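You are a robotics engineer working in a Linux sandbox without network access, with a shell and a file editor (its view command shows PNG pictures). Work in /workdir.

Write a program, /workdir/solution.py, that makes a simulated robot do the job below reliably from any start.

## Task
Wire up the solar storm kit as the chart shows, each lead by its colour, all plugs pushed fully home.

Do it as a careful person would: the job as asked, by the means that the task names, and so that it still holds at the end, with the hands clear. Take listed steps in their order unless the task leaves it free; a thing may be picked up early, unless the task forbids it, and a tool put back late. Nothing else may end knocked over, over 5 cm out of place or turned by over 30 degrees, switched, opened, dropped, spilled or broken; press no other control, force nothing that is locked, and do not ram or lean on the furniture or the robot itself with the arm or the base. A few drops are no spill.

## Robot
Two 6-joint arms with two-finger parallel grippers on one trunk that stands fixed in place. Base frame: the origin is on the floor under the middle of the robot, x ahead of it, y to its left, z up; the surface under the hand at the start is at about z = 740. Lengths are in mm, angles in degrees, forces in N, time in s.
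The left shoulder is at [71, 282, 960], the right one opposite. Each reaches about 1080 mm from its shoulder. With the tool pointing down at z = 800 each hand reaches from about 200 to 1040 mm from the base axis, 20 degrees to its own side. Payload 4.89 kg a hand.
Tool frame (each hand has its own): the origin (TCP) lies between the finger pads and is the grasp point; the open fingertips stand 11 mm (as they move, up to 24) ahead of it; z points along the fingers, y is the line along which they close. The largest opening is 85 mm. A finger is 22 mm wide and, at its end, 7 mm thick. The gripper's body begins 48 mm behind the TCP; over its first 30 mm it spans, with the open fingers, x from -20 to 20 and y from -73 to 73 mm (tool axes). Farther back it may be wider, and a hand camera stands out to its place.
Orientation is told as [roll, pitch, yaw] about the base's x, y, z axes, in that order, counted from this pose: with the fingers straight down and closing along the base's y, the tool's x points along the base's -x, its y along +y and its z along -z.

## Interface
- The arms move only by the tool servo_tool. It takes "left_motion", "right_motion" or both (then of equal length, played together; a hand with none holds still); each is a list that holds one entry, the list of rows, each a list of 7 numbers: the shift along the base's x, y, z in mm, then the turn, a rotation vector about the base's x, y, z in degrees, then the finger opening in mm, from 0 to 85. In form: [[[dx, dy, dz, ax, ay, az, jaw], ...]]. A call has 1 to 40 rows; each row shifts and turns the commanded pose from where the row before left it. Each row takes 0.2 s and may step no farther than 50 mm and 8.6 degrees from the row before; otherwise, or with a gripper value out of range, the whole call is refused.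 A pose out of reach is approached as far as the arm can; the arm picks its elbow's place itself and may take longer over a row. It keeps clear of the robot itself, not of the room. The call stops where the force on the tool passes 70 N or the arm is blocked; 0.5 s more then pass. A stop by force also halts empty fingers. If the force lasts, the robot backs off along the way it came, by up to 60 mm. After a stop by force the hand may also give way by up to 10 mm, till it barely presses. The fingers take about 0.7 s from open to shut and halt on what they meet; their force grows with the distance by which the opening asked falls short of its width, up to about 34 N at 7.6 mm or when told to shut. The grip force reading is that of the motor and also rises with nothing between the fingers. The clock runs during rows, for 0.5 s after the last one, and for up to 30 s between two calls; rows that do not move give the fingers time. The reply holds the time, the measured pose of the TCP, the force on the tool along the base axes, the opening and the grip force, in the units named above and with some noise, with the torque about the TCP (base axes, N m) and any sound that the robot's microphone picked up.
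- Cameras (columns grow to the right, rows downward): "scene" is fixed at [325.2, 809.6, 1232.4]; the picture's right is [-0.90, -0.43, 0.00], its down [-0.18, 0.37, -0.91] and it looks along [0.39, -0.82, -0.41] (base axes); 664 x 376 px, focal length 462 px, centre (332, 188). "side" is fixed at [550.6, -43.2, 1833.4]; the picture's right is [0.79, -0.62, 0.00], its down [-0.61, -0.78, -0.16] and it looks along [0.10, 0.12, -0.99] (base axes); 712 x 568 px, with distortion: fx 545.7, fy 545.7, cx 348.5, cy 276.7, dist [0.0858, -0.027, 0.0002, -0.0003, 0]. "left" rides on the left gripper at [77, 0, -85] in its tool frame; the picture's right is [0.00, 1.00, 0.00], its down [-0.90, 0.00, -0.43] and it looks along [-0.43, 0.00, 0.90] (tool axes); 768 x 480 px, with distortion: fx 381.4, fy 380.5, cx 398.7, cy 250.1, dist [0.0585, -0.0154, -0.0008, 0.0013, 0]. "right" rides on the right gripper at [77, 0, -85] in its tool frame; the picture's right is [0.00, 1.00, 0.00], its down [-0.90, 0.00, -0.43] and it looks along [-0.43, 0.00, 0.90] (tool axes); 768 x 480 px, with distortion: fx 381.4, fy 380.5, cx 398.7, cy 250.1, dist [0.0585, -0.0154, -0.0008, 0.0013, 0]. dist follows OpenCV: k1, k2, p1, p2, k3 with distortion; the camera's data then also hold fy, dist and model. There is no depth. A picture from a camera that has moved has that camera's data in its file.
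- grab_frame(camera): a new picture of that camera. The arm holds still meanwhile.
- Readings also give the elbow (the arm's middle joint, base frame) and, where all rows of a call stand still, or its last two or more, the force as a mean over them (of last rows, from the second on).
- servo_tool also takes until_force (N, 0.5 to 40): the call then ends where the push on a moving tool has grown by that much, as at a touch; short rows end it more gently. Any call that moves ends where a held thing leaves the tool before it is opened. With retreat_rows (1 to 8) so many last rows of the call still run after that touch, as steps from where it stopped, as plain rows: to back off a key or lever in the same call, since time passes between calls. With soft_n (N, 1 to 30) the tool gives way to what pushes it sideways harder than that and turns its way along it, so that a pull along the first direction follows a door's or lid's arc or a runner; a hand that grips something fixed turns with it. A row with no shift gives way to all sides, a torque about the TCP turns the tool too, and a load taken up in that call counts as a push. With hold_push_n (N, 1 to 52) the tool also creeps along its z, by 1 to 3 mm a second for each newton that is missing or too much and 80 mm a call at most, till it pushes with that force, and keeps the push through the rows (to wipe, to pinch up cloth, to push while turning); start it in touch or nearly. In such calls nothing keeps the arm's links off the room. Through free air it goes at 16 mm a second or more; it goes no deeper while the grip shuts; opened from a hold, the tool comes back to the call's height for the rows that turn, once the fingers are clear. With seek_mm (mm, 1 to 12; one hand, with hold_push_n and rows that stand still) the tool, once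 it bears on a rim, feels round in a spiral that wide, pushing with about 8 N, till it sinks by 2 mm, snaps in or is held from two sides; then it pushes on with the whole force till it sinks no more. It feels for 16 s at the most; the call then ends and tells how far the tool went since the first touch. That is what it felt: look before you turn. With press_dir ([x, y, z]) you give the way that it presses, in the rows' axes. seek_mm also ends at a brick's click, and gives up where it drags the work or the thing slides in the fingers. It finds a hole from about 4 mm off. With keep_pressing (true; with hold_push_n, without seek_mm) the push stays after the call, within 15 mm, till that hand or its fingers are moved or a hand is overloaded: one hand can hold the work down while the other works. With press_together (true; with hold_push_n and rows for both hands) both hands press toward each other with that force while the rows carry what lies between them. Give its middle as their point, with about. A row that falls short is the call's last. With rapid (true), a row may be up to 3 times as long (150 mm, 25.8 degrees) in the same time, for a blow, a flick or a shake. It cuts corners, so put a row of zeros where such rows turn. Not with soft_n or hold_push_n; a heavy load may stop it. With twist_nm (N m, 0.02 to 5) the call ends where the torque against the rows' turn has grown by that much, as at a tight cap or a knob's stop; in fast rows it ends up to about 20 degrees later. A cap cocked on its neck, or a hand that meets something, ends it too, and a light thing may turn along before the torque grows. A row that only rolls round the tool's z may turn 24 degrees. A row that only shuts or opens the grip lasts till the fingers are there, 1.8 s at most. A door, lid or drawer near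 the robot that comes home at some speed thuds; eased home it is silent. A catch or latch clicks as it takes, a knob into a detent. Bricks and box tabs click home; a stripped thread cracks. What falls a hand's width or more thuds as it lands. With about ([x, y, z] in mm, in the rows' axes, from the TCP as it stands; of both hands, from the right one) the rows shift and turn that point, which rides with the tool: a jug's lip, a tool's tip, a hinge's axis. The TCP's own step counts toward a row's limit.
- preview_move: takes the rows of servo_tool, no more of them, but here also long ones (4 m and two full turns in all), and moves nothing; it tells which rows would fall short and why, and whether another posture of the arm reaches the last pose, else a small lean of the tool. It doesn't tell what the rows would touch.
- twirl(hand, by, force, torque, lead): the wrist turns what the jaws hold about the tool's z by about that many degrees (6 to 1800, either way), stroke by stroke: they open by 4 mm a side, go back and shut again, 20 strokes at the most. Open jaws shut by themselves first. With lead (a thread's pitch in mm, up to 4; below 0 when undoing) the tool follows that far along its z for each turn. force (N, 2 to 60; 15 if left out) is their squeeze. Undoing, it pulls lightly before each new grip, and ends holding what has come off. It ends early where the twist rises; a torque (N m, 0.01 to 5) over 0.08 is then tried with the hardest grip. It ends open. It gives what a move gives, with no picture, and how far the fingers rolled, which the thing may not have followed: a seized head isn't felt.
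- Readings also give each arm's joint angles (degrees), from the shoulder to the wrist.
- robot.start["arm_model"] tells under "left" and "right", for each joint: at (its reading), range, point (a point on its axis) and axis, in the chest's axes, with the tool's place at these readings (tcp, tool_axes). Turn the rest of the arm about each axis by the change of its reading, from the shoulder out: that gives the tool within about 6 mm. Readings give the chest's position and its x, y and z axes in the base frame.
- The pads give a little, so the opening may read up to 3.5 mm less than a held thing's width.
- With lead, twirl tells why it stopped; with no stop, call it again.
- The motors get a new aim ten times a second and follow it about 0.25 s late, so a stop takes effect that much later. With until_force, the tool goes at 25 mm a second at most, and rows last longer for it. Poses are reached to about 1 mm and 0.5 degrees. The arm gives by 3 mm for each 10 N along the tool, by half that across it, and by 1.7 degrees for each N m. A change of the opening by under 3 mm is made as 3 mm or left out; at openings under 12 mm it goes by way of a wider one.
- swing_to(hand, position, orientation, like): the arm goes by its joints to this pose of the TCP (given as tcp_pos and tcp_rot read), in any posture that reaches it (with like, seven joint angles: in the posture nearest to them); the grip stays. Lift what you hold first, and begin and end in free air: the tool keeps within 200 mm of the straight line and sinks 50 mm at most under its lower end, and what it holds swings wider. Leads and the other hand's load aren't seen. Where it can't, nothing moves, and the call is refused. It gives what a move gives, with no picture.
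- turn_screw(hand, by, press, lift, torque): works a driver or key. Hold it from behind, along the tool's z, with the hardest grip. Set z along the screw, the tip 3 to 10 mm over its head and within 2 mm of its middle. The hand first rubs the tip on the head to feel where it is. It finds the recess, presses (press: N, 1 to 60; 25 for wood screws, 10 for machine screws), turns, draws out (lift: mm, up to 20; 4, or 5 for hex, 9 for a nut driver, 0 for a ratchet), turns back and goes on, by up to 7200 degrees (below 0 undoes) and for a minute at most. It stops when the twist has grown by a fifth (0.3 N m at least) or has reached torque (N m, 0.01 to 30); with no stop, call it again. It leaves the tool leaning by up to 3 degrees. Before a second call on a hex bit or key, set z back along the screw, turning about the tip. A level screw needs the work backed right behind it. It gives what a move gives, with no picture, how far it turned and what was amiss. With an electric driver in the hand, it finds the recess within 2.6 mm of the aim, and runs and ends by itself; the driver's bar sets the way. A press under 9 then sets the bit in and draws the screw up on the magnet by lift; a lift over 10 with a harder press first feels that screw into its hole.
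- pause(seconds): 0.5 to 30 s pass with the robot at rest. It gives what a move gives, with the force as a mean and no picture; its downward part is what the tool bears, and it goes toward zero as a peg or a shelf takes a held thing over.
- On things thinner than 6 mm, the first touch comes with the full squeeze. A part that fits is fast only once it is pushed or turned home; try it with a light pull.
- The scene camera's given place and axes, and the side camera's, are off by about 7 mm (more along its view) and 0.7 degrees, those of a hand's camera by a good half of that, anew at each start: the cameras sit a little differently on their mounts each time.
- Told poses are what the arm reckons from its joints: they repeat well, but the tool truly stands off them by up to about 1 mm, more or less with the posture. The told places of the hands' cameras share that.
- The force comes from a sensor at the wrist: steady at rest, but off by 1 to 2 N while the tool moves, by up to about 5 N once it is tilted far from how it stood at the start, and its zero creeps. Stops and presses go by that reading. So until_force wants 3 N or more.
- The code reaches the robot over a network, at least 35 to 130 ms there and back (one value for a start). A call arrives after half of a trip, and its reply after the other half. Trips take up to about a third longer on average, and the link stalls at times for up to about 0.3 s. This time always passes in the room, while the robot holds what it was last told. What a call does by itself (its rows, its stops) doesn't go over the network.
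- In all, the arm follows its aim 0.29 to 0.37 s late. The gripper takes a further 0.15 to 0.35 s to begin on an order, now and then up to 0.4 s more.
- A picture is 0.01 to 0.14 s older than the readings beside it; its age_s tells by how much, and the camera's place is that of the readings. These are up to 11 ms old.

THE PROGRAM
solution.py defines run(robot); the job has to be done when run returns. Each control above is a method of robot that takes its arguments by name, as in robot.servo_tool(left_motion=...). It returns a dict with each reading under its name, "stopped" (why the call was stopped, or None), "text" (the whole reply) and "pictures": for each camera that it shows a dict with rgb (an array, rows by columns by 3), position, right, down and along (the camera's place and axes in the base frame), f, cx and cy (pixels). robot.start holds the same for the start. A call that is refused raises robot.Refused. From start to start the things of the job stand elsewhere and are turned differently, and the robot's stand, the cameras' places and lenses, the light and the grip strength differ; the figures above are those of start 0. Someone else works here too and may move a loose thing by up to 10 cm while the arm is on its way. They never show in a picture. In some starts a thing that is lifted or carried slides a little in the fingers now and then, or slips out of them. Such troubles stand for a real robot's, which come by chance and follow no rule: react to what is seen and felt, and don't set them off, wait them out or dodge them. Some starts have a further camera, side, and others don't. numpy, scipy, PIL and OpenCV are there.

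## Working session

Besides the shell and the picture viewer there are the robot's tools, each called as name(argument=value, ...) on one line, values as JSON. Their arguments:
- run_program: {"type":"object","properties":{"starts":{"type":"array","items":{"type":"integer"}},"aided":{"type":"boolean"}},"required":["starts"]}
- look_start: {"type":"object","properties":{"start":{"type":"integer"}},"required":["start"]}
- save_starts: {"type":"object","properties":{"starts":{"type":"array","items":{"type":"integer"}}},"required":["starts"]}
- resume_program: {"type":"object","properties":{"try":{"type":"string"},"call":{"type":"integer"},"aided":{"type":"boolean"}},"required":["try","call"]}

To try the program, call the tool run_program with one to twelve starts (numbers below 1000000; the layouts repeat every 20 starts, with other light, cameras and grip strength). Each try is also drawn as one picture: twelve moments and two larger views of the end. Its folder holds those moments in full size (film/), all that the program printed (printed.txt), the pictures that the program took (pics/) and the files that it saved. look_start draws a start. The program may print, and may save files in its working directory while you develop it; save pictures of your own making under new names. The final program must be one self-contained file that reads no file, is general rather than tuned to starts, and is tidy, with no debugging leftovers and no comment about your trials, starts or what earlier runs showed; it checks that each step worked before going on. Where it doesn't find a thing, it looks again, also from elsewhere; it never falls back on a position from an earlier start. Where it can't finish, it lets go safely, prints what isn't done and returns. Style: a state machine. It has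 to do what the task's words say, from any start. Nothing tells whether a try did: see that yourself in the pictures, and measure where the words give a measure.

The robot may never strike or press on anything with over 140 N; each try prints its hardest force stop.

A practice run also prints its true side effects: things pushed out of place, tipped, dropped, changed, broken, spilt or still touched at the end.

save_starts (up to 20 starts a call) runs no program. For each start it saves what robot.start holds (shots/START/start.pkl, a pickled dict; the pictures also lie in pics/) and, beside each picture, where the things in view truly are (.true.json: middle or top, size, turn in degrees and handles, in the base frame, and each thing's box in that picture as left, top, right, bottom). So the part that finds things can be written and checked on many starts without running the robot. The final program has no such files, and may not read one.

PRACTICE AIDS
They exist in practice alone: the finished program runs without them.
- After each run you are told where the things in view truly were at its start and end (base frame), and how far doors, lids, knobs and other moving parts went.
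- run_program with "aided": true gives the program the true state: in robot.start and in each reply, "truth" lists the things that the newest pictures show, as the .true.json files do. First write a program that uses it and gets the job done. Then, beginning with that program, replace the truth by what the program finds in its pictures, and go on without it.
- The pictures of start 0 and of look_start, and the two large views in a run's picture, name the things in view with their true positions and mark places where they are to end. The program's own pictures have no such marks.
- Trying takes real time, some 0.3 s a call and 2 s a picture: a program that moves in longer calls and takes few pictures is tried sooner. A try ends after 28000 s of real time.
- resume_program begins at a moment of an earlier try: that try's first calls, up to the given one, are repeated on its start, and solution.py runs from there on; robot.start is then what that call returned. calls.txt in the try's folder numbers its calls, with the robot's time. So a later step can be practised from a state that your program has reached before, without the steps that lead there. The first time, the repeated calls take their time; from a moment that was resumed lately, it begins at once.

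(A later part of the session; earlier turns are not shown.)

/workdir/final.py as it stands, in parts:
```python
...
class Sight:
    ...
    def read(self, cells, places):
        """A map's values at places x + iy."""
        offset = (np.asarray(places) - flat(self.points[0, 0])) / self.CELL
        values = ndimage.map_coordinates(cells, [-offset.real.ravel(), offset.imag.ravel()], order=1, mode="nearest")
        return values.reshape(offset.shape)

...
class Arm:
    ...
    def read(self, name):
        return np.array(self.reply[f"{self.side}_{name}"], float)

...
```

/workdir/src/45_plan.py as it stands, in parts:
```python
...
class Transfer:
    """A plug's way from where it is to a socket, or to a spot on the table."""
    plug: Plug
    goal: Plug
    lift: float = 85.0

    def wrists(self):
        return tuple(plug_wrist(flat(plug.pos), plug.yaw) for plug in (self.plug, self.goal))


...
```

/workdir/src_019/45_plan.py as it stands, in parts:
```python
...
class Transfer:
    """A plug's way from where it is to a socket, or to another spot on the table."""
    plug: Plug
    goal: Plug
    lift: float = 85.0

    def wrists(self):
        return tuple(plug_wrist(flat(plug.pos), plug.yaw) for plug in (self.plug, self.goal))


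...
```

run_program(starts=[236,230,207,211,217,215,212,201])

```text
start 236: the program ran to its end; ended at 396 s after 241 calls; force stops 0; side effects: none; picture: runs/019_start236/film.png
truly, at the start (base frame, mm): red lead middle [647.0, 490.0, 743.0]; red plug middle [762.0, 539.0, 746.0], turned -92.0 degrees; red plug middle [759.0, 435.0, 746.0], turned -92.0 degrees; yellow lead middle [587.0, 111.0, 743.0]; yellow plug middle [684.0, 191.0, 746.0], turned -75.0 degrees; yellow plug middle [710.0, 90.0, 746.0], turned -75.0 degrees; white lead middle [609.0, 68.0, 748.0]; white plug middle [714.0, 133.0, 746.0], turned -84.0 degrees; white plug middle [724.0, 29.0, 747.0], turned -84.0 degrees; green lead middle [579.0, -84.0, 743.0]; green plug middle [658.0, 13.0, 746.0], turned -64.0 degrees; green plug middle [704.0, -80.0, 746.0], turned -64.0 degrees; blue lead middle [651.0, -258.0, 743.0]; blue plug middle [759.0, -197.0, 746.0], turned -85.0 degrees; blue plug middle [768.0, -301.0, 746.0], turned -85.0 degrees
truly, at the end (base frame, mm): red lead middle [711.0, 250.0, 765.0]; red plug middle [796.0, 160.0, 785.0], turned -90.0 degrees; red plug middle [796.0, 335.0, 785.0], turned -90.0 degrees; yellow lead middle [704.0, 339.0, 761.0]; yellow plug middle [796.0, 470.0, 784.0], turned -90.0 degrees; yellow plug middle [796.0, 208.0, 785.0], turned -90.0 degrees; white lead middle [705.0, -118.0, 776.0]; white plug middle [796.0, -190.0, 785.0], turned -90.0 degrees; white plug middle [796.0, -35.0, 785.0], turned -90.0 degrees; green lead middle [685.0, 65.0, 763.0]; green plug middle [796.0, 112.0, 785.0], turned -90.0 degrees; green plug middle [796.0, 11.0, 785.0], turned -91.0 degrees; blue lead middle [698.0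, -198.0, 762.0]; blue plug middle [796.0, -81.0, 785.0], turned -90.0 degrees; blue plug middle [796.0, -315.0, 785.0], turned -90.0 degrees

start 230: the program ran to its end; ended at 424 s after 263 calls; force stops 0; side effects: none; picture: runs/019_start230/film.png
truly, at the start (base frame, mm): red lead middle [463.0, 321.0, 743.0]; red plug middle [557.0, 403.0, 746.0], turned -74.0 degrees; red plug middle [587.0, 303.0, 746.0], turned -74.0 degrees; yellow lead middle [525.0, 101.0, 743.0]; yellow plug middle [649.0, 111.0, 746.0], turned -110.0 degrees; yellow plug middle [613.0, 13.0, 746.0], turned -110.0 degrees; white lead middle [465.0, 37.0, 744.0]; white plug middle [584.0, 78.0, 746.0], turned -96.0 degrees; white plug middle [573.0, -26.0, 746.0], turned -96.0 degrees; green lead middle [518.0, -143.0, 743.0]; green plug middle [642.0, -127.0, 746.0], turned -107.0 degrees; green plug middle [611.0, -226.0, 746.0], turned -107.0 degrees; blue lead middle [422.0, -251.0, 741.0]; blue plug middle [524.0, -178.0, 747.0], turned -78.0 degrees; blue plug middle [544.0, -280.0, 746.0], turned -80.0 degrees
truly, at the end (base frame, mm): red lead middle [590.0, 148.0, 762.0]; red plug middle [696.0, 235.0, 785.0], turned -90.0 degrees; red plug middle [696.0, 60.0, 785.0], turned -91.0 degrees; yellow lead middle [602.0, 239.0, 767.0]; yellow plug middle [696.0, 370.0, 785.0], turned -90.0 degrees; yellow plug middle [696.0, 108.0, 785.0], turned -91.0 degrees; white lead middle [600.0, -208.0, 778.0]; white plug middle [696.0, -290.0, 786.0], turned -91.0 degrees; white plug middle [696.0, -135.0, 785.0], turned -90.0 degrees; green lead middle [585.0, -37.0, 763.0]; green plug middle [696.0, 12.0, 785.0], turned -90.0 degrees; green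 plug middle [696.0, -89.0, 785.0], turned -91.0 degrees; blue lead middle [603.0, -286.0, 761.0]; blue plug middle [696.0, -181.0, 785.0], turned -90.0 degrees; blue plug middle [696.0, -415.0, 785.0], turned -90.0 degrees

start 207: the program ran to its end; ended at 432 s after 263 calls; force stops 0; side effects: none; picture: runs/019_start207/film.png
truly, at the start (base frame, mm): red lead middle [610.0, 171.0, 744.0]; red plug middle [718.0, 230.0, 746.0], turned -87.0 degrees; red plug middle [728.0, 127.0, 746.0], turned -87.0 degrees; yellow lead middle [582.0, 140.0, 743.0]; yellow plug middle [703.0, 172.0, 746.0], turned -97.0 degrees; yellow plug middle [686.0, 72.0, 746.0], turned -99.0 degrees; white lead middle [633.0, -57.0, 743.0]; white plug middle [731.0, 22.0, 746.0], turned -77.0 degrees; white plug middle [754.0, -80.0, 746.0], turned -77.0 degrees; green lead middle [597.0, -132.0, 744.0]; green plug middle [721.0, -143.0, 747.0], turned -120.0 degrees; green plug middle [670.0, -233.0, 746.0], turned -120.0 degrees; blue lead middle [579.0, -363.0, 743.0]; blue plug middle [697.0, -323.0, 746.0], turned -96.0 degrees; blue plug middle [686.0, -427.0, 746.0], turned -96.0 degrees
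truly, at the end (base frame, mm): red lead middle [690.0, 97.0, 763.0]; red plug middle [796.0, 185.0, 786.0], turned -90.0 degrees; red plug middle [796.0, 10.0, 785.0], turned -90.0 degrees; yellow lead middle [702.0, 189.0, 768.0]; yellow plug middle [796.0, 320.0, 785.0], turned -89.0 degrees; yellow plug middle [796.0, 58.0, 785.0], turned -90.0 degrees; white lead middle [688.0, -263.0, 762.0]; white plug middle [796.0, -185.0, 785.0], turned -90.0 degrees; white plug middle [796.0, -340.0, 785.0], turned -90.0 degrees; green lead middle [685.0, -90.0, 763.0]; green plug middle [796.0, -38.0, 785.0], turned -90.0 degrees; green plug middle [796.0, -139.0, 785.0], turned -90.0 degrees; blue lead middle [698.0, -348.0, 762.0]; blue plug middle [796.0, -231.0, 785.0], turned -90.0 degrees; blue plug middle [796.0, -465.0, 785.0], turned -90.0 degrees

start 211: the program ran to its end; ended at 371 s after 227 calls; force stops 0; side effects: none; picture: runs/019_start211/film.png
truly, at the start (base frame, mm): red lead middle [617.0, 402.0, 743.0]; red plug middle [737.0, 435.0, 746.0], turned -99.0 degrees; red plug middle [721.0, 333.0, 746.0], turned -99.0 degrees; yellow lead middle [551.0, 201.0, 743.0]; yellow plug middle [670.0, 240.0, 746.0], turned -96.0 degrees; yellow plug middle [657.0, 137.0, 747.0], turned -97.0 degrees; white lead middle [642.0, 102.0, 743.0]; white plug middle [729.0, 191.0, 746.0], turned -69.0 degrees; white plug middle [766.0, 94.0, 746.0], turned -69.0 degrees; green lead middle [614.0, -20.0, 743.0]; green plug middle [734.0, 15.0, 746.0], turned -98.0 degrees; green plug middle [720.0, -88.0, 746.0], turned -98.0 degrees; blue lead middle [548.0, -312.0, 742.0]; blue plug middle [625.0, -214.0, 746.0], turned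 -63.0 degrees; blue plug middle [673.0, -306.0, 746.0], turned -63.0 degrees
truly, at the end (base frame, mm): red lead middle [710.0, 200.0, 766.0]; red plug middle [796.0, 110.0, 785.0], turned -91.0 degrees; red plug middle [796.0, 285.0, 785.0], turned -89.0 degrees; yellow lead middle [702.0, 288.0, 767.0]; yellow plug middle [796.0, 420.0, 786.0], turned -89.0 degrees; yellow plug middle [796.0, 158.0, 785.0], turned -90.0 degrees; white lead middle [705.0, -169.0, 770.0]; white plug middle [796.0, -240.0, 785.0], turned -90.0 degrees; white plug middle [796.0, -85.0, 785.0], turned -89.0 degrees; green lead middle [685.0, 12.0, 762.0]; green plug middle [796.0, 62.0, 784.0], turned -90.0 degrees; green plug middle [796.0, -39.0, 785.0], turned -90.0 degrees; blue lead middle [698.0, -248.0, 761.0]; blue plug middle [796.0, -131.0, 785.0], turned -90.0 degrees; blue plug middle [796.0, -365.0, 785.0], turned -90.0 degrees

start 217: the program ran to its end; ended at 370 s after 211 calls; force stops 0; side effects: none; picture: runs/019_start217/film.png
truly, at the start (base frame, mm): red lead middle [546.0, 247.0, 742.0]; red plug middle [651.0, 315.0, 746.0], turned -82.0 degrees; red plug middle [666.0, 212.0, 746.0], turned -82.0 degrees; yellow lead middle [580.0, 78.0, 744.0]; yellow plug middle [679.0, 153.0, 747.0], turned -79.0 degrees; yellow plug middle [702.0, 51.0, 746.0], turned -78.0 degrees; white lead middle [586.0, 81.0, 744.0]; white plug middle [708.0, 109.0, 746.0], turned -104.0 degrees; white plug middle [685.0, 6.0, 747.0], turned -101.0 degrees; green lead middle [564.0, -138.0, 743.0]; green plug middle [689.0, -131.0, 746.0], turned -112.0 degrees; green plug middle [651.0, -228.0, 746.0], turned -112.0 degrees; blue lead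 middle [626.0, -350.0, 743.0]; blue plug middle [749.0, -329.0, 746.0], turned -105.0 degrees; blue plug middle [722.0, -430.0, 746.0], turned -105.0 degrees
truly, at the end (base frame, mm): red lead middle [689.0, 97.0, 763.0]; red plug middle [796.0, 185.0, 786.0], turned -89.0 degrees; red plug middle [796.0, 10.0, 785.0], turned -90.0 degrees; yellow lead middle [702.0, 189.0, 768.0]; yellow plug middle [796.0, 320.0, 786.0], turned -90.0 degrees; yellow plug middle [796.0, 58.0, 785.0], turned -90.0 degrees; white lead middle [701.0, -262.0, 775.0]; white plug middle [796.0, -340.0, 785.0], turned -90.0 degrees; white plug middle [796.0, -185.0, 785.0], turned -89.0 degrees; green lead middle [685.0, -88.0, 763.0]; green plug middle [796.0, -38.0, 785.0], turned -90.0 degrees; green plug middle [796.0, -139.0, 785.0], turned -90.0 degrees; blue lead middle [698.0, -348.0, 762.0]; blue plug middle [796.0, -231.0, 785.0], turned -90.0 degrees; blue plug middle [796.0, -465.0, 785.0], turned -90.0 degrees

start 215: the program ran to its end; ended at 421 s after 258 calls; force stops 0; side effects: none; picture: runs/019_start215/film.png
truly, at the start (base frame, mm): red lead middle [576.0, 240.0, 741.0]; red plug middle [685.0, 300.0, 746.0], turned -86.0 degrees; red plug middle [693.0, 197.0, 746.0], turned -86.0 degrees; yellow lead middle [598.0, 12.0, 743.0]; yellow plug middle [698.0, 87.0, 747.0], turned -77.0 degrees; yellow plug middle [721.0, -15.0, 746.0], turned -78.0 degrees; white lead middle [710.0, 124.0, 743.0]; white plug middle [828.0, 164.0, 746.0], turned -96.0 degrees; white plug middle [818.0, 60.0, 746.0], turned -96.0 degrees; green lead middle [662.0, -135.0, 744.0]; green plug middle [779.0, -95.0, 746.0], turned -91.0 degrees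; green plug middle [772.0, -192.0, 746.0], turned -96.0 degrees; blue lead middle [605.0, -237.0, 743.0]; blue plug middle [725.0, -263.0, 746.0], turned -128.0 degrees; blue plug middle [667.0, -347.0, 746.0], turned -127.0 degrees
truly, at the end (base frame, mm): red lead middle [740.0, 148.0, 762.0]; red plug middle [846.0, 235.0, 785.0], turned -90.0 degrees; red plug middle [846.0, 60.0, 785.0], turned -90.0 degrees; yellow lead middle [752.0, 240.0, 768.0]; yellow plug middle [846.0, 370.0, 786.0], turned -90.0 degrees; yellow plug middle [846.0, 108.0, 785.0], turned -91.0 degrees; white lead middle [750.0, -209.0, 777.0]; white plug middle [846.0, -290.0, 785.0], turned -91.0 degrees; white plug middle [846.0, -135.0, 785.0], turned -90.0 degrees; green lead middle [735.0, -39.0, 763.0]; green plug middle [845.0, 12.0, 785.0], turned -90.0 degrees; green plug middle [846.0, -89.0, 785.0], turned -90.0 degrees; blue lead middle [748.0, -298.0, 762.0]; blue plug middle [846.0, -181.0, 785.0], turned -90.0 degrees; blue plug middle [846.0, -415.0, 785.0], turned -90.0 degrees

start 212: the program ran to its end; ended at 429 s after 245 calls; force stops 0; side effects: none; picture: runs/019_start212/film.png
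truly, at the start (base frame, mm): red lead middle [601.0, 374.0, 743.0]; red plug middle [685.0, 467.0, 746.0], turned -67.0 degrees; red plug middle [726.0, 371.0, 746.0], turned -67.0 degrees; yellow lead middle [520.0, 88.0, 744.0]; yellow plug middle [635.0, 141.0, 746.0], turned -88.0 degrees; yellow plug middle [632.0, 37.0, 746.0], turned -90.0 degrees; white lead middle [531.0, 125.0, 743.0]; white plug middle [635.0, 193.0, 746.0], turned -81.0 degrees; white plug middle [651.0, 90.0, 746.0], turned -82.0 degrees; green lead middle [485.0, -79.0, 742.0]; green plug middle [607.0, -53.0, 746.0], turned -103.0 degrees; green plug middle [585.0, -154.0, 746.0], turned -103.0 degrees; blue lead middle [545.0, -265.0, 743.0]; blue plug middle [661.0, -219.0, 746.0], turned -93.0 degrees; blue plug middle [656.0, -323.0, 746.0], turned -93.0 degrees
truly, at the end (base frame, mm): red lead middle [652.0, 192.0, 778.0]; red plug middle [746.0, 110.0, 786.0], turned -90.0 degrees; red plug middle [746.0, 285.0, 785.0], turned -90.0 degrees; yellow lead middle [654.0, 289.0, 760.0]; yellow plug middle [746.0, 420.0, 785.0], turned -90.0 degrees; yellow plug middle [746.0, 158.0, 785.0], turned -90.0 degrees; white lead middle [671.0, -196.0, 770.0]; white plug middle [746.0, -240.0, 785.0], turned -90.0 degrees; white plug middle [746.0, -85.0, 785.0], turned -90.0 degrees; green lead middle [635.0, 6.0, 762.0]; green plug middle [746.0, 62.0, 785.0], turned -90.0 degrees; green plug middle [746.0, -40.0, 785.0], turned -88.0 degrees; blue lead middle [648.0, -248.0, 761.0]; blue plug middle [746.0, -131.0, 785.0], turned -90.0 degrees; blue plug middle [746.0, -365.0, 785.0], turned -90.0 degrees

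start 201: the program ran to its end; ended at 439 s after 262 calls; force stops 0; side effects: none; picture: runs/019_start201/film.png
truly, at the start (base frame, mm): red lead middle [638.0, 278.0, 744.0]; red plug middle [736.0, 355.0, 746.0], turned -78.0 degrees; red plug middle [761.0, 253.0, 746.0], turned -78.0 degrees; yellow lead middle [615.0, 263.0, 743.0]; yellow plug middle [737.0, 285.0, 746.0], turned -100.0 degrees; yellow plug middle [715.0, 190.0, 746.0], turned -103.0 degrees; white lead middle [673.0, 114.0, 743.0]; white plug middle [791.0, 154.0, 746.0], turned -96.0 degrees; white plug middle [780.0, 51.0, 746.0], turned -96.0 degrees; green lead middle [660.0, -71.0, 744.0]; green plug middle [757.0, 9.0, 746.0], turned -76.0 degrees; green plug middle [782.0, -92.0, 746.0], turned -75.0 degrees; blue lead middle [574.0, -164.0, 742.0]; blue plug middle [698.0, -149.0, 747.0], turned -111.0 degrees; blue plug middle [668.0, -246.0, 746.0], turned -108.0 degrees
truly, at the end (base frame, mm): red lead middle [740.0, 248.0, 762.0]; red plug middle [846.0, 335.0, 785.0], turned -90.0 degrees; red plug middle [846.0, 160.0, 785.0], turned -90.0 degrees; yellow lead middle [752.0, 338.0, 766.0]; yellow plug middle [846.0, 470.0, 785.0], turned -90.0 degrees; yellow plug middle [846.0, 208.0, 785.0], turned -90.0 degrees; white lead middle [753.0, -118.0, 772.0]; white plug middle [846.0, -190.0, 785.0], turned -90.0 degrees; white plug middle [846.0, -35.0, 785.0], turned -90.0 degrees; green lead middle [736.0, 71.0, 763.0]; green plug middle [846.0, 112.0, 785.0], turned -90.0 degrees; green plug middle [846.0, 11.0, 785.0], turned -89.0 degrees; blue lead middle [748.0, -197.0, 762.0]; blue plug middle [846.0, -81.0, 785.0], turned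 -90.0 degrees; blue plug middle [846.0, -315.0, 785.0], turned -90.0 degrees
```

```bash
cd /workdir && echo "drops: $(cat runs/019_*/notes.txt | grep -o DROP | wc -l) offsets: $(cat runs/019_*/notes.txt | grep -o OFF | wc -l) pops: $(cat runs/019_*/notes.txt | grep -o pop | wc -l)"; python - <<'EOF'
def sub(p,a,b,n=1):
    s=open(p).read(); assert s.count(a)==n,(p,a,s.count(a)); open(p,'w').write(s.replace(a,b))
sub('src/45_plan.py','''    """A plug's way from where it is to a socket, or to another spot on the table."""''','''    """A plug's way from where it is to a socket, or to a spot on the table."""''')
EOF
sh build.sh; cp final.py solution.py; python - <<'EOF'
import ast,re,collections
src=open('/workdir/solution.py').read(); t=ast.parse(src)
used=collections.Counter(re.findall(r'[A-Za-z_]\w*',src))
names=set()
for n in ast.walk(t):
    if isinstance(n,(ast.FunctionDef,ast.ClassDef)): names.add(n.name)
    elif isinstance(n,ast.Name) and isinstance(n.ctx,ast.Store): names.add(n.id)
    elif isinstance(n,ast.Attribute) and isinstance(n.ctx,ast.Store): names.add(n.attr)
    elif isinstance(n,ast.alias): names.add((n.asname or n.name).split('.')[0])
print('used once:',[n for n in names if used[n]<2])
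print('lines',src.count('\n'),'max',max(map(len,src.splitlines())))
print([l.strip() for l in src.splitlines() if re.search(r'open\(|pickle|imwrite|truth|sleep|print\(|TODO|debug|trial',l)])
print([l.split('#',1)[1].strip()[:70] for l in src.splitlines() if '#' in l and '----' not in l])
EOF
sed -n '/def pick(self)/,/def release(self)/p' solution.py
```

```text
drops: 19 offsets: 26 pops: 0
used once: ['withdraw', 'pick', 'inspect', 'find_kit', 'slide', 'survey', 'plan', 'set_down', 'carry', 'choose', 'release']
lines 1429 max 120
['print("The kit\'s controller was not found.")', 'print("The chart could not be read.")', 'print("Sockets not found:", ", ".join(SOCKETS[k] for k in np.flatnonzero(counts == 0)))', 'print(f"Not done: the {colour} lead is not plugged in at both ends.")', 'print(f"Stopped in {state.name}: {refusal}")']
["from the devices' faces to the near edge", 'The kit: its sockets from left to right, and about how far left of CEL', 'left of CELL', "half of a plug's body: along the pin, across, up", "from the body's middle to where the cable begins", 'from tail to tail', "stands out across the wood's grain", 'the socket that it sits in', 'a place x + iy for each mm', "for each: the upper lead's colour, the place, and +1 or -1 by the way ", 'the rest hangs over the edge', "the TCP from the middle of a held plug, in the plug's axes", 'from this distance on, one plug drags the other', 'its corners, in tool axes', 'the axes that the arms swing about', 'Where nothing lies over the lead, a plug near the grip can be lifted o', 'not across its own cable', 'a clasp is undone once this lead lies only under its partner, not over', "the fingers don't spread among the cables", "From where the sockets are measured: the camera's place from the contr", "From where a lead is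 sought: the camera's place from the foot of the d", "of a held plug's pin", 'for one lead', 'sockets whose plug was seen to be home', 'by socket, how often its plug was pressed again', 'by colour, as last seen', 'by colour, the y to look at', 'by colour, how hard its best move looked since the last one was made', 'places where a grip came to nothing', 'the work in hand', "the TCP from the middle of the held plug, in the plug's axes", 'the arm gives a mm for every 3 N', 'the fingers centre it', 'pressed to the table, a plug that lay aslant comes level']
    def pick(self):
        arm, plug, self.held = self.arm, self.move.plug, GRIP
        if not arm.fly(*self.holding_pose(plug, self.HOVER), 22):
            return self.setback(plug.pos)
        if plug.socket is None:
            plug = Sight(arm.look(), self.sockets).refit(self.colour, plug)
            if plug.match < 0.5:
                return self.setback(self.move.plug.pos)
            self.move.plug = plug
        arm.travel([self.holding_pose(plug, 28)])
        if arm.lower(self.holding_pose(plug)[0]) < 3.5:
            arm.grip(0)
        if not self.holding():
            arm.grip(22)
            return self.setback(plug.pos)
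        self.held = (arm.measured()[0] - plug.pos) @ turn(yaw=plug.yaw) * [1, 0, 1]  # the fingers centre it
        if plug.socket is not None:
            return State.WITHDRAW if self.move.goal.socket is None else State.INSERT
        arm.move(arm.pos - 5 * UP, step=2.5)  # pressed to the table, a plug that lay aslant comes level
        return State.SET_DOWN if self.move.goal.socket is None else State.CARRY

    def set_down(self):
        arm, goal, lift = self.arm, self.move.goal, self.move.lift
        raised = np.r_[arm.pos[:2], self.holding_pose(goal, lift)[0][2]]
        arm.travel([(raised, arm.axes), self.holding_pose(goal, lift), self.holding_pose(goal, 20)], step=20)
        arm.lower(np.r_[arm.pos[:2], self.holding_pose(goal)[0][2]])
        arm.grip(24)
        self.whereabouts[self.colour] += 0.4 * (goal.pos[1] - self.whereabouts[self.colour])
        return self.setback()

    def carry(self):
        arm, goal = self.arm, self.move.goal
        lifted = arm.pos + self.move.lift * UP
        clear = np.r_[min(lifted[0], goal.pos[0] - 100), lifted[1:]]
        seat, axes = self.holding_pose(goal, self.DROOP)
        poses = [(lifted, arm.axes)] + [(clear, arm.axes)] * int(abs(self.move.plug.yaw) > 25)
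        poses += [(seat + [-80, 0, 45], axes), (seat + [-34, 0, 12], axes), (seat + [-22, 0, 0], axes)]
        arrived = arm.travel(poses, step=30, rest=1)
        if arrived:
            arm.take_bearings()
            arrived = arm.travel([(seat + [-16, 0, 0], axes)])
        self.whereabouts[self.colour] += 0.4 * (goal.pos[1] - self.whereabouts[self.colour])
        if not self.holding():
            arm.grip(26)
            return self.setback()
        return State.INSERT if arrived else State.WITHDRAW

    def insert(self):
        self.sounds[:] = [sound for sound in self.sounds if sound != "snap"]
        if self.push(self.PUSH_N) or self.pin_depth() > PIN_LENGTH - 1.5:
            return State.RELEASE
        if self.holding() and self.pin_depth() > 2.5 and self.push(self.PUSH_N + 8):
            return State.RELEASE
        height, entered = self.arm.pos[2], np.clip(self.pin_depth() + 2.5, 2.5, 5.5)
        for reach in (4, 8):
            if self.holding() and self.pin_depth() < entered and self.feel(reach):
                return State.RELEASE
        if not self.holding():
            return State.RELEASE
        if self.pin_depth() < entered:
            return State.WITHDRAW
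        self.rock((0, 6, -6) if self.arm.pos[2] < height - 1.5 else (0, -6, -12, 5))
        return State.RELEASE

    def withdraw(self):
        arm, plug = self.arm, self.move.plug
        back = np.r_[min(arm.pos[0], self.sockets[:, 0].mean() - 60), arm.pos[1:]]
        arm.travel([(back, arm.axes), (back + [-60, 0, 45], arm.axes)], step=12)
        if not self.holding():
            arm.grip(26)
            return self.setback()
        self.seated.discard(plug.socket)
        self.move.goal = plug if plug.socket is None else laid_before(plug)
        self.refused[self.colour].append(flat(self.move.goal.pos))
        return State.SET_DOWN

    def release(self):
```

run_program(starts=[240,241,242,243,244,245,246,247,248,249])

```text
start 240: the program ran to its end; ended at 367 s after 209 calls; force stops 0; side effects: none; picture: runs/020_start240/film.png
truly, at the start (base frame, mm): red lead middle [515.0, 213.0, 741.0]; red plug middle [581.0, 324.0, 747.0], turned -53.0 degrees; red plug middle [635.0, 231.0, 747.0], turned -55.0 degrees; yellow lead middle [585.0, 140.0, 744.0]; yellow plug middle [709.0, 163.0, 746.0], turned -105.0 degrees; yellow plug middle [682.0, 62.0, 746.0], turned -105.0 degrees; white lead middle [593.0, 80.0, 744.0]; white plug middle [715.0, 102.0, 746.0], turned -104.0 degrees; white plug middle [690.0, 1.0, 746.0], turned -104.0 degrees; green lead middle [588.0, -117.0, 743.0]; green plug middle [708.0, -84.0, 746.0], turned -99.0 degrees; green plug middle [692.0, -186.0, 746.0], turned -99.0 degrees; blue lead middle [638.0, -275.0, 743.0]; blue plug middle [761.0, -260.0, 746.0], turned -107.0 degrees; blue plug middle [730.0, -359.0, 746.0], turned -107.0 degrees
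truly, at the end (base frame, mm): red lead middle [690.0, 197.0, 763.0]; red plug middle [796.0, 285.0, 785.0], turned -90.0 degrees; red plug middle [796.0, 110.0, 785.0], turned -90.0 degrees; yellow lead middle [704.0, 289.0, 762.0]; yellow plug middle [796.0, 420.0, 785.0], turned -90.0 degrees; yellow plug middle [796.0, 158.0, 786.0], turned -90.0 degrees; white lead middle [700.0, -160.0, 777.0]; white plug middle [796.0, -240.0, 786.0], turned -90.0 degrees; white plug middle [796.0, -85.0, 785.0], turned -90.0 degrees; green lead middle [685.0, 13.0, 763.0]; green plug middle [796.0, 62.0, 785.0], turned -90.0 degrees; green plug middle [796.0, -39.0, 785.0], turned -90.0 degrees; blue lead middle [698.0, -248.0, 762.0]; blue plug middle [796.0, -131.0, 785.0], turned -90.0 degrees; blue plug middle [796.0, -365.0, 785.0], turned -90.0 degrees

start 241: the program ran to its end; ended at 356 s after 219 calls; force stops 0; side effects: none; picture: runs/020_start241/film.png
truly, at the start (base frame, mm): red lead middle [638.0, 278.0, 744.0]; red plug middle [736.0, 355.0, 746.0], turned -78.0 degrees; red plug middle [761.0, 253.0, 746.0], turned -78.0 degrees; yellow lead middle [615.0, 263.0, 743.0]; yellow plug middle [737.0, 285.0, 746.0], turned -100.0 degrees; yellow plug middle [715.0, 190.0, 746.0], turned -103.0 degrees; white lead middle [673.0, 114.0, 743.0]; white plug middle [791.0, 154.0, 746.0], turned -96.0 degrees; white plug middle [780.0, 51.0, 746.0], turned -96.0 degrees; green lead middle [660.0, -71.0, 744.0]; green plug middle [757.0, 9.0, 746.0], turned -76.0 degrees; green plug middle [782.0, -92.0, 746.0], turned -75.0 degrees; blue lead middle [574.0, -164.0, 742.0]; blue plug middle [698.0, -149.0, 747.0], turned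 -111.0 degrees; blue plug middle [668.0, -246.0, 746.0], turned -108.0 degrees
truly, at the end (base frame, mm): red lead middle [740.0, 248.0, 762.0]; red plug middle [846.0, 335.0, 785.0], turned -90.0 degrees; red plug middle [846.0, 160.0, 785.0], turned -90.0 degrees; yellow lead middle [752.0, 339.0, 767.0]; yellow plug middle [846.0, 470.0, 785.0], turned -90.0 degrees; yellow plug middle [846.0, 208.0, 785.0], turned -90.0 degrees; white lead middle [753.0, -118.0, 772.0]; white plug middle [846.0, -190.0, 785.0], turned -90.0 degrees; white plug middle [846.0, -35.0, 785.0], turned -90.0 degrees; green lead middle [735.0, 62.0, 762.0]; green plug middle [846.0, 112.0, 785.0], turned -90.0 degrees; green plug middle [846.0, 11.0, 785.0], turned -90.0 degrees; blue lead middle [748.0, -198.0, 761.0]; blue plug middle [846.0, -81.0, 785.0], turned -90.0 degrees; blue plug middle [846.0, -315.0, 785.0], turned -90.0 degrees

start 242: the program ran to its end; ended at 449 s after 251 calls; force stops 0; side effects: none; picture: runs/020_start242/film.png
truly, at the start (base frame, mm): red lead middle [549.0, 321.0, 742.0]; red plug middle [662.0, 375.0, 746.0], turned -89.0 degrees; red plug middle [663.0, 271.0, 746.0], turned -89.0 degrees; yellow lead middle [538.0, 176.0, 742.0]; yellow plug middle [660.0, 194.0, 746.0], turned -104.0 degrees; yellow plug middle [634.0, 94.0, 746.0], turned -106.0 degrees; white lead middle [566.0, 188.0, 744.0]; white plug middle [678.0, 238.0, 746.0], turned -95.0 degrees; white plug middle [681.0, 134.0, 746.0], turned -88.0 degrees; green lead middle [627.0, -84.0, 743.0]; green plug middle [744.0, -38.0, 746.0], turned -93.0 degrees; green plug middle [738.0, -142.0, 746.0], turned -93.0 degrees; blue lead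 middle [581.0, -209.0, 743.0]; blue plug middle [704.0, -188.0, 746.0], turned -105.0 degrees; blue plug middle [677.0, -289.0, 746.0], turned -105.0 degrees
truly, at the end (base frame, mm): red lead middle [689.0, 247.0, 763.0]; red plug middle [796.0, 335.0, 785.0], turned -90.0 degrees; red plug middle [796.0, 160.0, 785.0], turned -90.0 degrees; yellow lead middle [704.0, 339.0, 762.0]; yellow plug middle [796.0, 470.0, 785.0], turned -89.0 degrees; yellow plug middle [796.0, 208.0, 786.0], turned -90.0 degrees; white lead middle [702.0, -117.0, 775.0]; white plug middle [796.0, -190.0, 786.0], turned -90.0 degrees; white plug middle [796.0, -35.0, 785.0], turned -89.0 degrees; green lead middle [685.0, 62.0, 763.0]; green plug middle [796.0, 112.0, 785.0], turned -90.0 degrees; green plug middle [796.0, 11.0, 785.0], turned -90.0 degrees; blue lead middle [698.0, -198.0, 762.0]; blue plug middle [796.0, -81.0, 785.0], turned -90.0 degrees; blue plug middle [796.0, -315.0, 785.0], turned -90.0 degrees

start 243: the program ran to its end; ended at 367 s after 217 calls; force stops 0; side effects: none; picture: runs/020_start243/film.png
truly, at the start (base frame, mm): red lead middle [524.0, 402.0, 743.0]; red plug middle [647.0, 421.0, 746.0], turned -106.0 degrees; red plug middle [619.0, 321.0, 746.0], turned -106.0 degrees; yellow lead middle [448.0, 88.0, 743.0]; yellow plug middle [574.0, 83.0, 746.0], turned -116.0 degrees; yellow plug middle [525.0, -7.0, 747.0], turned -117.0 degrees; white lead middle [536.0, -15.0, 743.0]; white plug middle [654.0, 27.0, 746.0], turned -95.0 degrees; white plug middle [644.0, -77.0, 746.0], turned -95.0 degrees; green lead middle [464.0, -213.0, 744.0]; green plug middle [524.0, -107.0, 746.0], turned -53.0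 degrees; green plug middle [588.0, -186.0, 747.0], turned -57.0 degrees; blue lead middle [490.0, -289.0, 744.0]; blue plug middle [613.0, -265.0, 746.0], turned -103.0 degrees; blue plug middle [588.0, -366.0, 746.0], turned -104.0 degrees
truly, at the end (base frame, mm): red lead middle [611.0, 151.0, 765.0]; red plug middle [696.0, 60.0, 785.0], turned -91.0 degrees; red plug middle [696.0, 235.0, 785.0], turned -89.0 degrees; yellow lead middle [603.0, 238.0, 766.0]; yellow plug middle [696.0, 370.0, 786.0], turned -89.0 degrees; yellow plug middle [696.0, 108.0, 786.0], turned -90.0 degrees; white lead middle [600.0, -209.0, 777.0]; white plug middle [696.0, -290.0, 785.0], turned -90.0 degrees; white plug middle [696.0, -135.0, 785.0], turned -89.0 degrees; green lead middle [600.0, -31.0, 765.0]; green plug middle [696.0, -89.0, 785.0], turned -90.0 degrees; green plug middle [696.0, 12.0, 785.0], turned -90.0 degrees; blue lead middle [597.0, -298.0, 762.0]; blue plug middle [696.0, -182.0, 785.0], turned -88.0 degrees; blue plug middle [696.0, -414.0, 785.0], turned -92.0 degrees

start 244: the program ran to its end; ended at 368 s after 207 calls; force stops 0; side effects: none; picture: runs/020_start244/film.png
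truly, at the start (base frame, mm): red lead middle [431.0, 397.0, 743.0]; red plug middle [525.0, 478.0, 746.0], turned -74.0 degrees; red plug middle [554.0, 379.0, 746.0], turned -74.0 degrees; yellow lead middle [413.0, 216.0, 743.0]; yellow plug middle [536.0, 233.0, 746.0], turned -107.0 degrees; yellow plug middle [507.0, 133.0, 746.0], turned -107.0 degrees; white lead middle [481.0, 83.0, 745.0]; white plug middle [581.0, 145.0, 746.0], turned -79.0 degrees; white plug middle [601.0, 43.0, 746.0], turned -79.0 degrees; green lead middle [492.0, 26.0, 743.0]; green plug middle [599.0, 90.0, 746.0], turned -84.0 degrees; green plug middle [611.0, -14.0, 746.0], turned -84.0 degrees; blue lead middle [494.0, -103.0, 743.0]; blue plug middle [616.0, -130.0, 746.0], turned -127.0 degrees; blue plug middle [553.0, -213.0, 746.0], turned -127.0 degrees
truly, at the end (base frame, mm): red lead middle [540.0, 252.0, 761.0]; red plug middle [646.0, 335.0, 785.0], turned -90.0 degrees; red plug middle [646.0, 160.0, 784.0], turned -90.0 degrees; yellow lead middle [552.0, 338.0, 765.0]; yellow plug middle [646.0, 470.0, 784.0], turned -90.0 degrees; yellow plug middle [646.0, 208.0, 785.0], turned -90.0 degrees; white lead middle [550.0, -113.0, 779.0]; white plug middle [646.0, -190.0, 785.0], turned -90.0 degrees; white plug middle [645.0, -35.0, 785.0], turned -90.0 degrees; green lead middle [536.0, 59.0, 762.0]; green plug middle [646.0, 112.0, 785.0], turned -90.0 degrees; green plug middle [646.0, 11.0, 785.0], turned -90.0 degrees; blue lead middle [548.0, -197.0, 763.0]; blue plug middle [646.0, -81.0, 786.0], turned -90.0 degrees; blue plug middle [646.0, -315.0, 785.0], turned -90.0 degrees

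start 245: the program ran to its end; ended at 341 s after 204 calls; force stops 0; side effects: none; picture: runs/020_start245/film.png
truly, at the start (base frame, mm): red lead middle [551.0, 360.0, 743.0]; red plug middle [672.0, 392.0, 746.0], turned -100.0 degrees; red plug middle [654.0, 290.0, 746.0], turned -100.0 degrees; yellow lead middle [543.0, 215.0, 743.0]; yellow plug middle [665.0, 242.0, 746.0], turned -102.0 degrees; yellow plug middle [643.0, 140.0, 746.0], turned -102.0 degrees; white lead middle [525.0, 13.0, 743.0]; white plug middle [640.0, 67.0, 746.0], turned -89.0 degrees; white plug middle [637.0, -37.0, 746.0], turned -86.0 degrees; green lead middle [446.0, -87.0, 738.0]; green plug middle [543.0, -12.0, 747.0], turned -79.0 degrees; green plug middle [571.0, -124.0, 746.0], turned -84.0 degrees; blue lead middle [499.0, -261.0, 742.0]; blue plug middle [584.0, -169.0, 746.0], turned -67.0 degrees; blue plug middle [624.0, -265.0, 746.0], turned -67.0 degrees
truly, at the end (base frame, mm): red lead middle [651.0, 147.0, 775.0]; red plug middle [746.0, 60.0, 785.0], turned -90.0 degrees; red plug middle [746.0, 235.0, 785.0], turned -90.0 degrees; yellow lead middle [654.0, 239.0, 762.0]; yellow plug middle [746.0, 370.0, 785.0], turned -90.0 degrees; yellow plug middle [746.0, 108.0, 785.0], turned -90.0 degrees; white lead middle [660.0, -230.0, 765.0]; white plug middle [746.0, -290.0, 786.0], turned -90.0 degrees; white plug middle [746.0, -135.0, 785.0], turned -89.0 degrees; green lead middle [635.0, -40.0, 764.0]; green plug middle [745.0, 12.0, 786.0], turned -90.0 degrees; green plug middle [746.0, -89.0, 785.0], turned -90.0 degrees; blue lead middle [648.0, -298.0, 763.0]; blue plug middle [746.0, -181.0, 785.0], turned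 -90.0 degrees; blue plug middle [746.0, -415.0, 786.0], turned -90.0 degrees

start 246: the program ran to its end; ended at 385 s after 220 calls; force stops 0; side effects: none; picture: runs/020_start246/film.png
truly, at the start (base frame, mm): red lead middle [516.0, 451.0, 743.0]; red plug middle [639.0, 473.0, 746.0], turned -104.0 degrees; red plug middle [613.0, 372.0, 746.0], turned -104.0 degrees; yellow lead middle [554.0, 261.0, 744.0]; yellow plug middle [676.0, 289.0, 746.0], turned -101.0 degrees; yellow plug middle [655.0, 187.0, 746.0], turned -101.0 degrees; white lead middle [552.0, 194.0, 743.0]; white plug middle [671.0, 231.0, 746.0], turned -97.0 degrees; white plug middle [658.0, 128.0, 746.0], turned -97.0 degrees; green lead middle [585.0, 43.0, 743.0]; green plug middle [705.0, 80.0, 746.0], turned -97.0 degrees; green plug middle [691.0, -23.0, 746.0], turned -97.0 degrees; blue lead middle [569.0, -186.0, 743.0]; blue plug middle [642.0, -85.0, 746.0], turned -61.0 degrees; blue plug middle [694.0, -176.0, 746.0], turned -61.0 degrees
truly, at the end (base frame, mm): red lead middle [639.0, 247.0, 763.0]; red plug middle [746.0, 335.0, 785.0], turned -90.0 degrees; red plug middle [746.0, 160.0, 785.0], turned -90.0 degrees; yellow lead middle [652.0, 339.0, 768.0]; yellow plug middle [746.0, 470.0, 786.0], turned -89.0 degrees; yellow plug middle [746.0, 208.0, 785.0], turned -90.0 degrees; white lead middle [652.0, -120.0, 774.0]; white plug middle [746.0, -190.0, 786.0], turned -90.0 degrees; white plug middle [746.0, -35.0, 785.0], turned -90.0 degrees; green lead middle [635.0, 59.0, 763.0]; green plug middle [746.0, 112.0, 786.0], turned -90.0 degrees; green plug middle [746.0, 11.0, 785.0], turned -90.0 degrees; blue lead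 middle [648.0, -198.0, 763.0]; blue plug middle [746.0, -81.0, 786.0], turned -89.0 degrees; blue plug middle [746.0, -315.0, 786.0], turned -90.0 degrees

start 247: the program ran to its end; ended at 327 s after 203 calls; force stops 0; side effects: none; picture: runs/020_start247/film.png
truly, at the start (base frame, mm): red lead middle [610.0, 171.0, 744.0]; red plug middle [718.0, 230.0, 746.0], turned -87.0 degrees; red plug middle [728.0, 127.0, 746.0], turned -87.0 degrees; yellow lead middle [582.0, 140.0, 743.0]; yellow plug middle [703.0, 172.0, 746.0], turned -97.0 degrees; yellow plug middle [686.0, 72.0, 746.0], turned -99.0 degrees; white lead middle [633.0, -57.0, 743.0]; white plug middle [731.0, 22.0, 746.0], turned -77.0 degrees; white plug middle [754.0, -80.0, 746.0], turned -77.0 degrees; green lead middle [597.0, -132.0, 744.0]; green plug middle [721.0, -143.0, 747.0], turned -120.0 degrees; green plug middle [670.0, -233.0, 746.0], turned -120.0 degrees; blue lead middle [579.0, -363.0, 743.0]; blue plug middle [697.0, -323.0, 746.0], turned -96.0 degrees; blue plug middle [686.0, -427.0, 746.0], turned -96.0 degrees
truly, at the end (base frame, mm): red lead middle [690.0, 97.0, 763.0]; red plug middle [796.0, 185.0, 786.0], turned -90.0 degrees; red plug middle [796.0, 10.0, 785.0], turned -90.0 degrees; yellow lead middle [702.0, 189.0, 767.0]; yellow plug middle [796.0, 320.0, 785.0], turned -90.0 degrees; yellow plug middle [796.0, 58.0, 785.0], turned -90.0 degrees; white lead middle [704.0, -269.0, 772.0]; white plug middle [796.0, -340.0, 785.0], turned -90.0 degrees; white plug middle [796.0, -185.0, 785.0], turned -90.0 degrees; green lead middle [685.0, -88.0, 763.0]; green plug middle [796.0, -38.0, 785.0], turned -90.0 degrees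; green plug middle [796.0, -139.0, 785.0], turned -90.0 degrees; blue lead middle [698.0, -348.0, 762.0]; blue plug middle [796.0, -231.0, 785.0], turned -90.0 degrees; blue plug middle [796.0, -465.0, 785.0], turned -90.0 degrees

start 248: the program ran to its end; ended at 342 s after 201 calls; force stops 0; side effects: none; picture: runs/020_start248/film.png
truly, at the start (base frame, mm): red lead middle [496.0, 345.0, 744.0]; red plug middle [580.0, 439.0, 746.0], turned -65.0 degrees; red plug middle [618.0, 345.0, 747.0], turned -65.0 degrees; yellow lead middle [528.0, 276.0, 743.0]; yellow plug middle [652.0, 293.0, 746.0], turned -106.0 degrees; yellow plug middle [622.0, 193.0, 746.0], turned -107.0 degrees; white lead middle [543.0, 86.0, 743.0]; white plug middle [649.0, 152.0, 746.0], turned -82.0 degrees; white plug middle [662.0, 49.0, 746.0], turned -82.0 degrees; green lead middle [450.0, -13.0, 743.0]; green plug middle [548.0, 61.0, 747.0], turned -78.0 degrees; green plug middle [573.0, -41.0, 746.0], turned -78.0 degrees; blue lead middle [438.0, -206.0, 742.0]; blue plug middle [562.0, -220.0, 746.0], turned -121.0 degrees; blue plug middle [509.0, -309.0, 746.0], turned -121.0 degrees
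truly, at the end (base frame, mm): red lead middle [589.0, 201.0, 762.0]; red plug middle [696.0, 285.0, 785.0], turned -90.0 degrees; red plug middle [696.0, 111.0, 785.0], turned -93.0 degrees; yellow lead middle [602.0, 289.0, 767.0]; yellow plug middle [696.0, 420.0, 785.0], turned -90.0 degrees; yellow plug middle [696.0, 158.0, 785.0], turned -90.0 degrees; white lead middle [602.0, -166.0, 774.0]; white plug middle [696.0, -240.0, 785.0], turned -90.0 degrees; white plug middle [696.0, -85.0, 785.0], turned -90.0 degrees; green lead middle [585.0, 11.0, 764.0]; green plug middle [696.0, 62.0, 786.0], turned -90.0 degrees; green plug middle [696.0, -39.0, 786.0], turned -91.0 degrees; blue lead middle [598.0, -247.0, 762.0]; blue plug middle [696.0, -131.0, 785.0], turned -90.0 degrees; blue plug middle [696.0, -365.0, 785.0], turned -91.0 degrees

start 249: the program ran to its end; ended at 353 s after 213 calls; force stops 0; side effects: none; picture: runs/020_start249/film.png
truly, at the start (base frame, mm): red lead middle [520.0, 273.0, 743.0]; red plug middle [592.0, 376.0, 746.0], turned -60.0 degrees; red plug middle [645.0, 286.0, 746.0], turned -60.0 degrees; yellow lead middle [495.0, 96.0, 744.0]; yellow plug middle [623.0, 106.0, 746.0], turned -110.0 degrees; yellow plug middle [577.0, -1.0, 747.0], turned -115.0 degrees; white lead middle [534.0, -22.0, 743.0]; white plug middle [636.0, 53.0, 746.0], turned -82.0 degrees; white plug middle [656.0, -57.0, 746.0], turned -81.0 degrees; green lead middle [530.0, -150.0, 743.0]; green plug middle [642.0, -94.0, 746.0], turned -88.0 degrees; green plug middle [646.0, -198.0, 746.0], turned -88.0 degrees; blue lead middle [504.0, -376.0, 743.0]; blue plug middle [608.0, -306.0, 746.0], turned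 -81.0 degrees; blue plug middle [624.0, -409.0, 746.0], turned -81.0 degrees
truly, at the end (base frame, mm): red lead middle [589.0, 148.0, 763.0]; red plug middle [696.0, 235.0, 785.0], turned -90.0 degrees; red plug middle [696.0, 60.0, 785.0], turned -90.0 degrees; yellow lead middle [604.0, 239.0, 762.0]; yellow plug middle [696.0, 370.0, 785.0], turned -90.0 degrees; yellow plug middle [696.0, 108.0, 786.0], turned -90.0 degrees; white lead middle [603.0, -219.0, 773.0]; white plug middle [696.0, -290.0, 785.0], turned -90.0 degrees; white plug middle [696.0, -135.0, 785.0], turned -90.0 degrees; green lead middle [585.0, -38.0, 762.0]; green plug middle [696.0, 12.0, 785.0], turned -90.0 degrees; green plug middle [696.0, -89.0, 785.0], turned -90.0 degrees; blue lead middle [598.0, -298.0, 762.0]; blue plug middle [696.0, -181.0, 785.0], turned -90.0 degrees; blue plug middle [696.0, -415.0, 785.0], turned -90.0 degrees
```

```bash
cd /workdir && cmp solution.py final.py && echo same && wc -l solution.py && ls runs | tail -14 && ls runs/020_start242 && for d in runs/020_*; do echo "== $d: $(wc -l < $d/calls.txt) calls; printed: $(wc -c < $d/printed.txt) bytes"; done
```

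```text
same
1429 solution.py
019_start215
019_start217
019_start230
019_start236
020_start240
020_start241
020_start242
020_start243
020_start244
020_start245
020_start246
020_start247
020_start248
020_start249
calls.txt
film
film.png
pics
printed.txt
solution.py
== runs/020_start240: 209 calls; printed: 0 bytes
== runs/020_start241: 219 calls; printed: 0 bytes
== runs/020_start242: 251 calls; printed: 0 bytes
== runs/020_start243: 217 calls; printed: 0 bytes
== runs/020_start244: 207 calls; printed: 0 bytes
== runs/020_start245: 204 calls; printed: 0 bytes
== runs/020_start246: 220 calls; printed: 0 bytes
== runs/020_start247: 203 calls; printed: 0 bytes
== runs/020_start248: 201 calls; printed: 0 bytes
== runs/020_start249: 213 calls; printed: 0 bytes
```

```bash
cd /workdir && head -30 runs/020_start242/calls.txt | cut -c1-220; echo ...; grep -il -E "thud|slip|left the tool|stopped" runs/020_*/calls.txt
```

```text
1 1.9 s servo_tool
2 1.9 s grab_frame
3 3.8 s servo_tool
4 5.6 s servo_tool
5 5.7 s grab_frame
6 8.6 s servo_tool
7 8.7 s grab_frame
8 11.2 s servo_tool
9 11.2 s grab_frame
10 13.6 s servo_tool
11 13.7 s grab_frame
12 15.9 s servo_tool
13 16.0 s grab_frame
14 19.4 s servo_tool
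15 21.7 s servo_tool
16 21.7 s grab_frame
17 24.2 s servo_tool
18 24.2 s grab_frame
19 26.7 s servo_tool
20 26.7 s grab_frame
21 29.0 s servo_tool
22 29.0 s grab_frame
23 35.5 s servo_tool
24 35.6 s grab_frame
25 38.4 s servo_tool
26 40.8 s servo_tool
27 40.9 s grab_frame
28 44.1 s servo_tool
29 46.5 s servo_tool
30 46.5 s grab_frame
...
```

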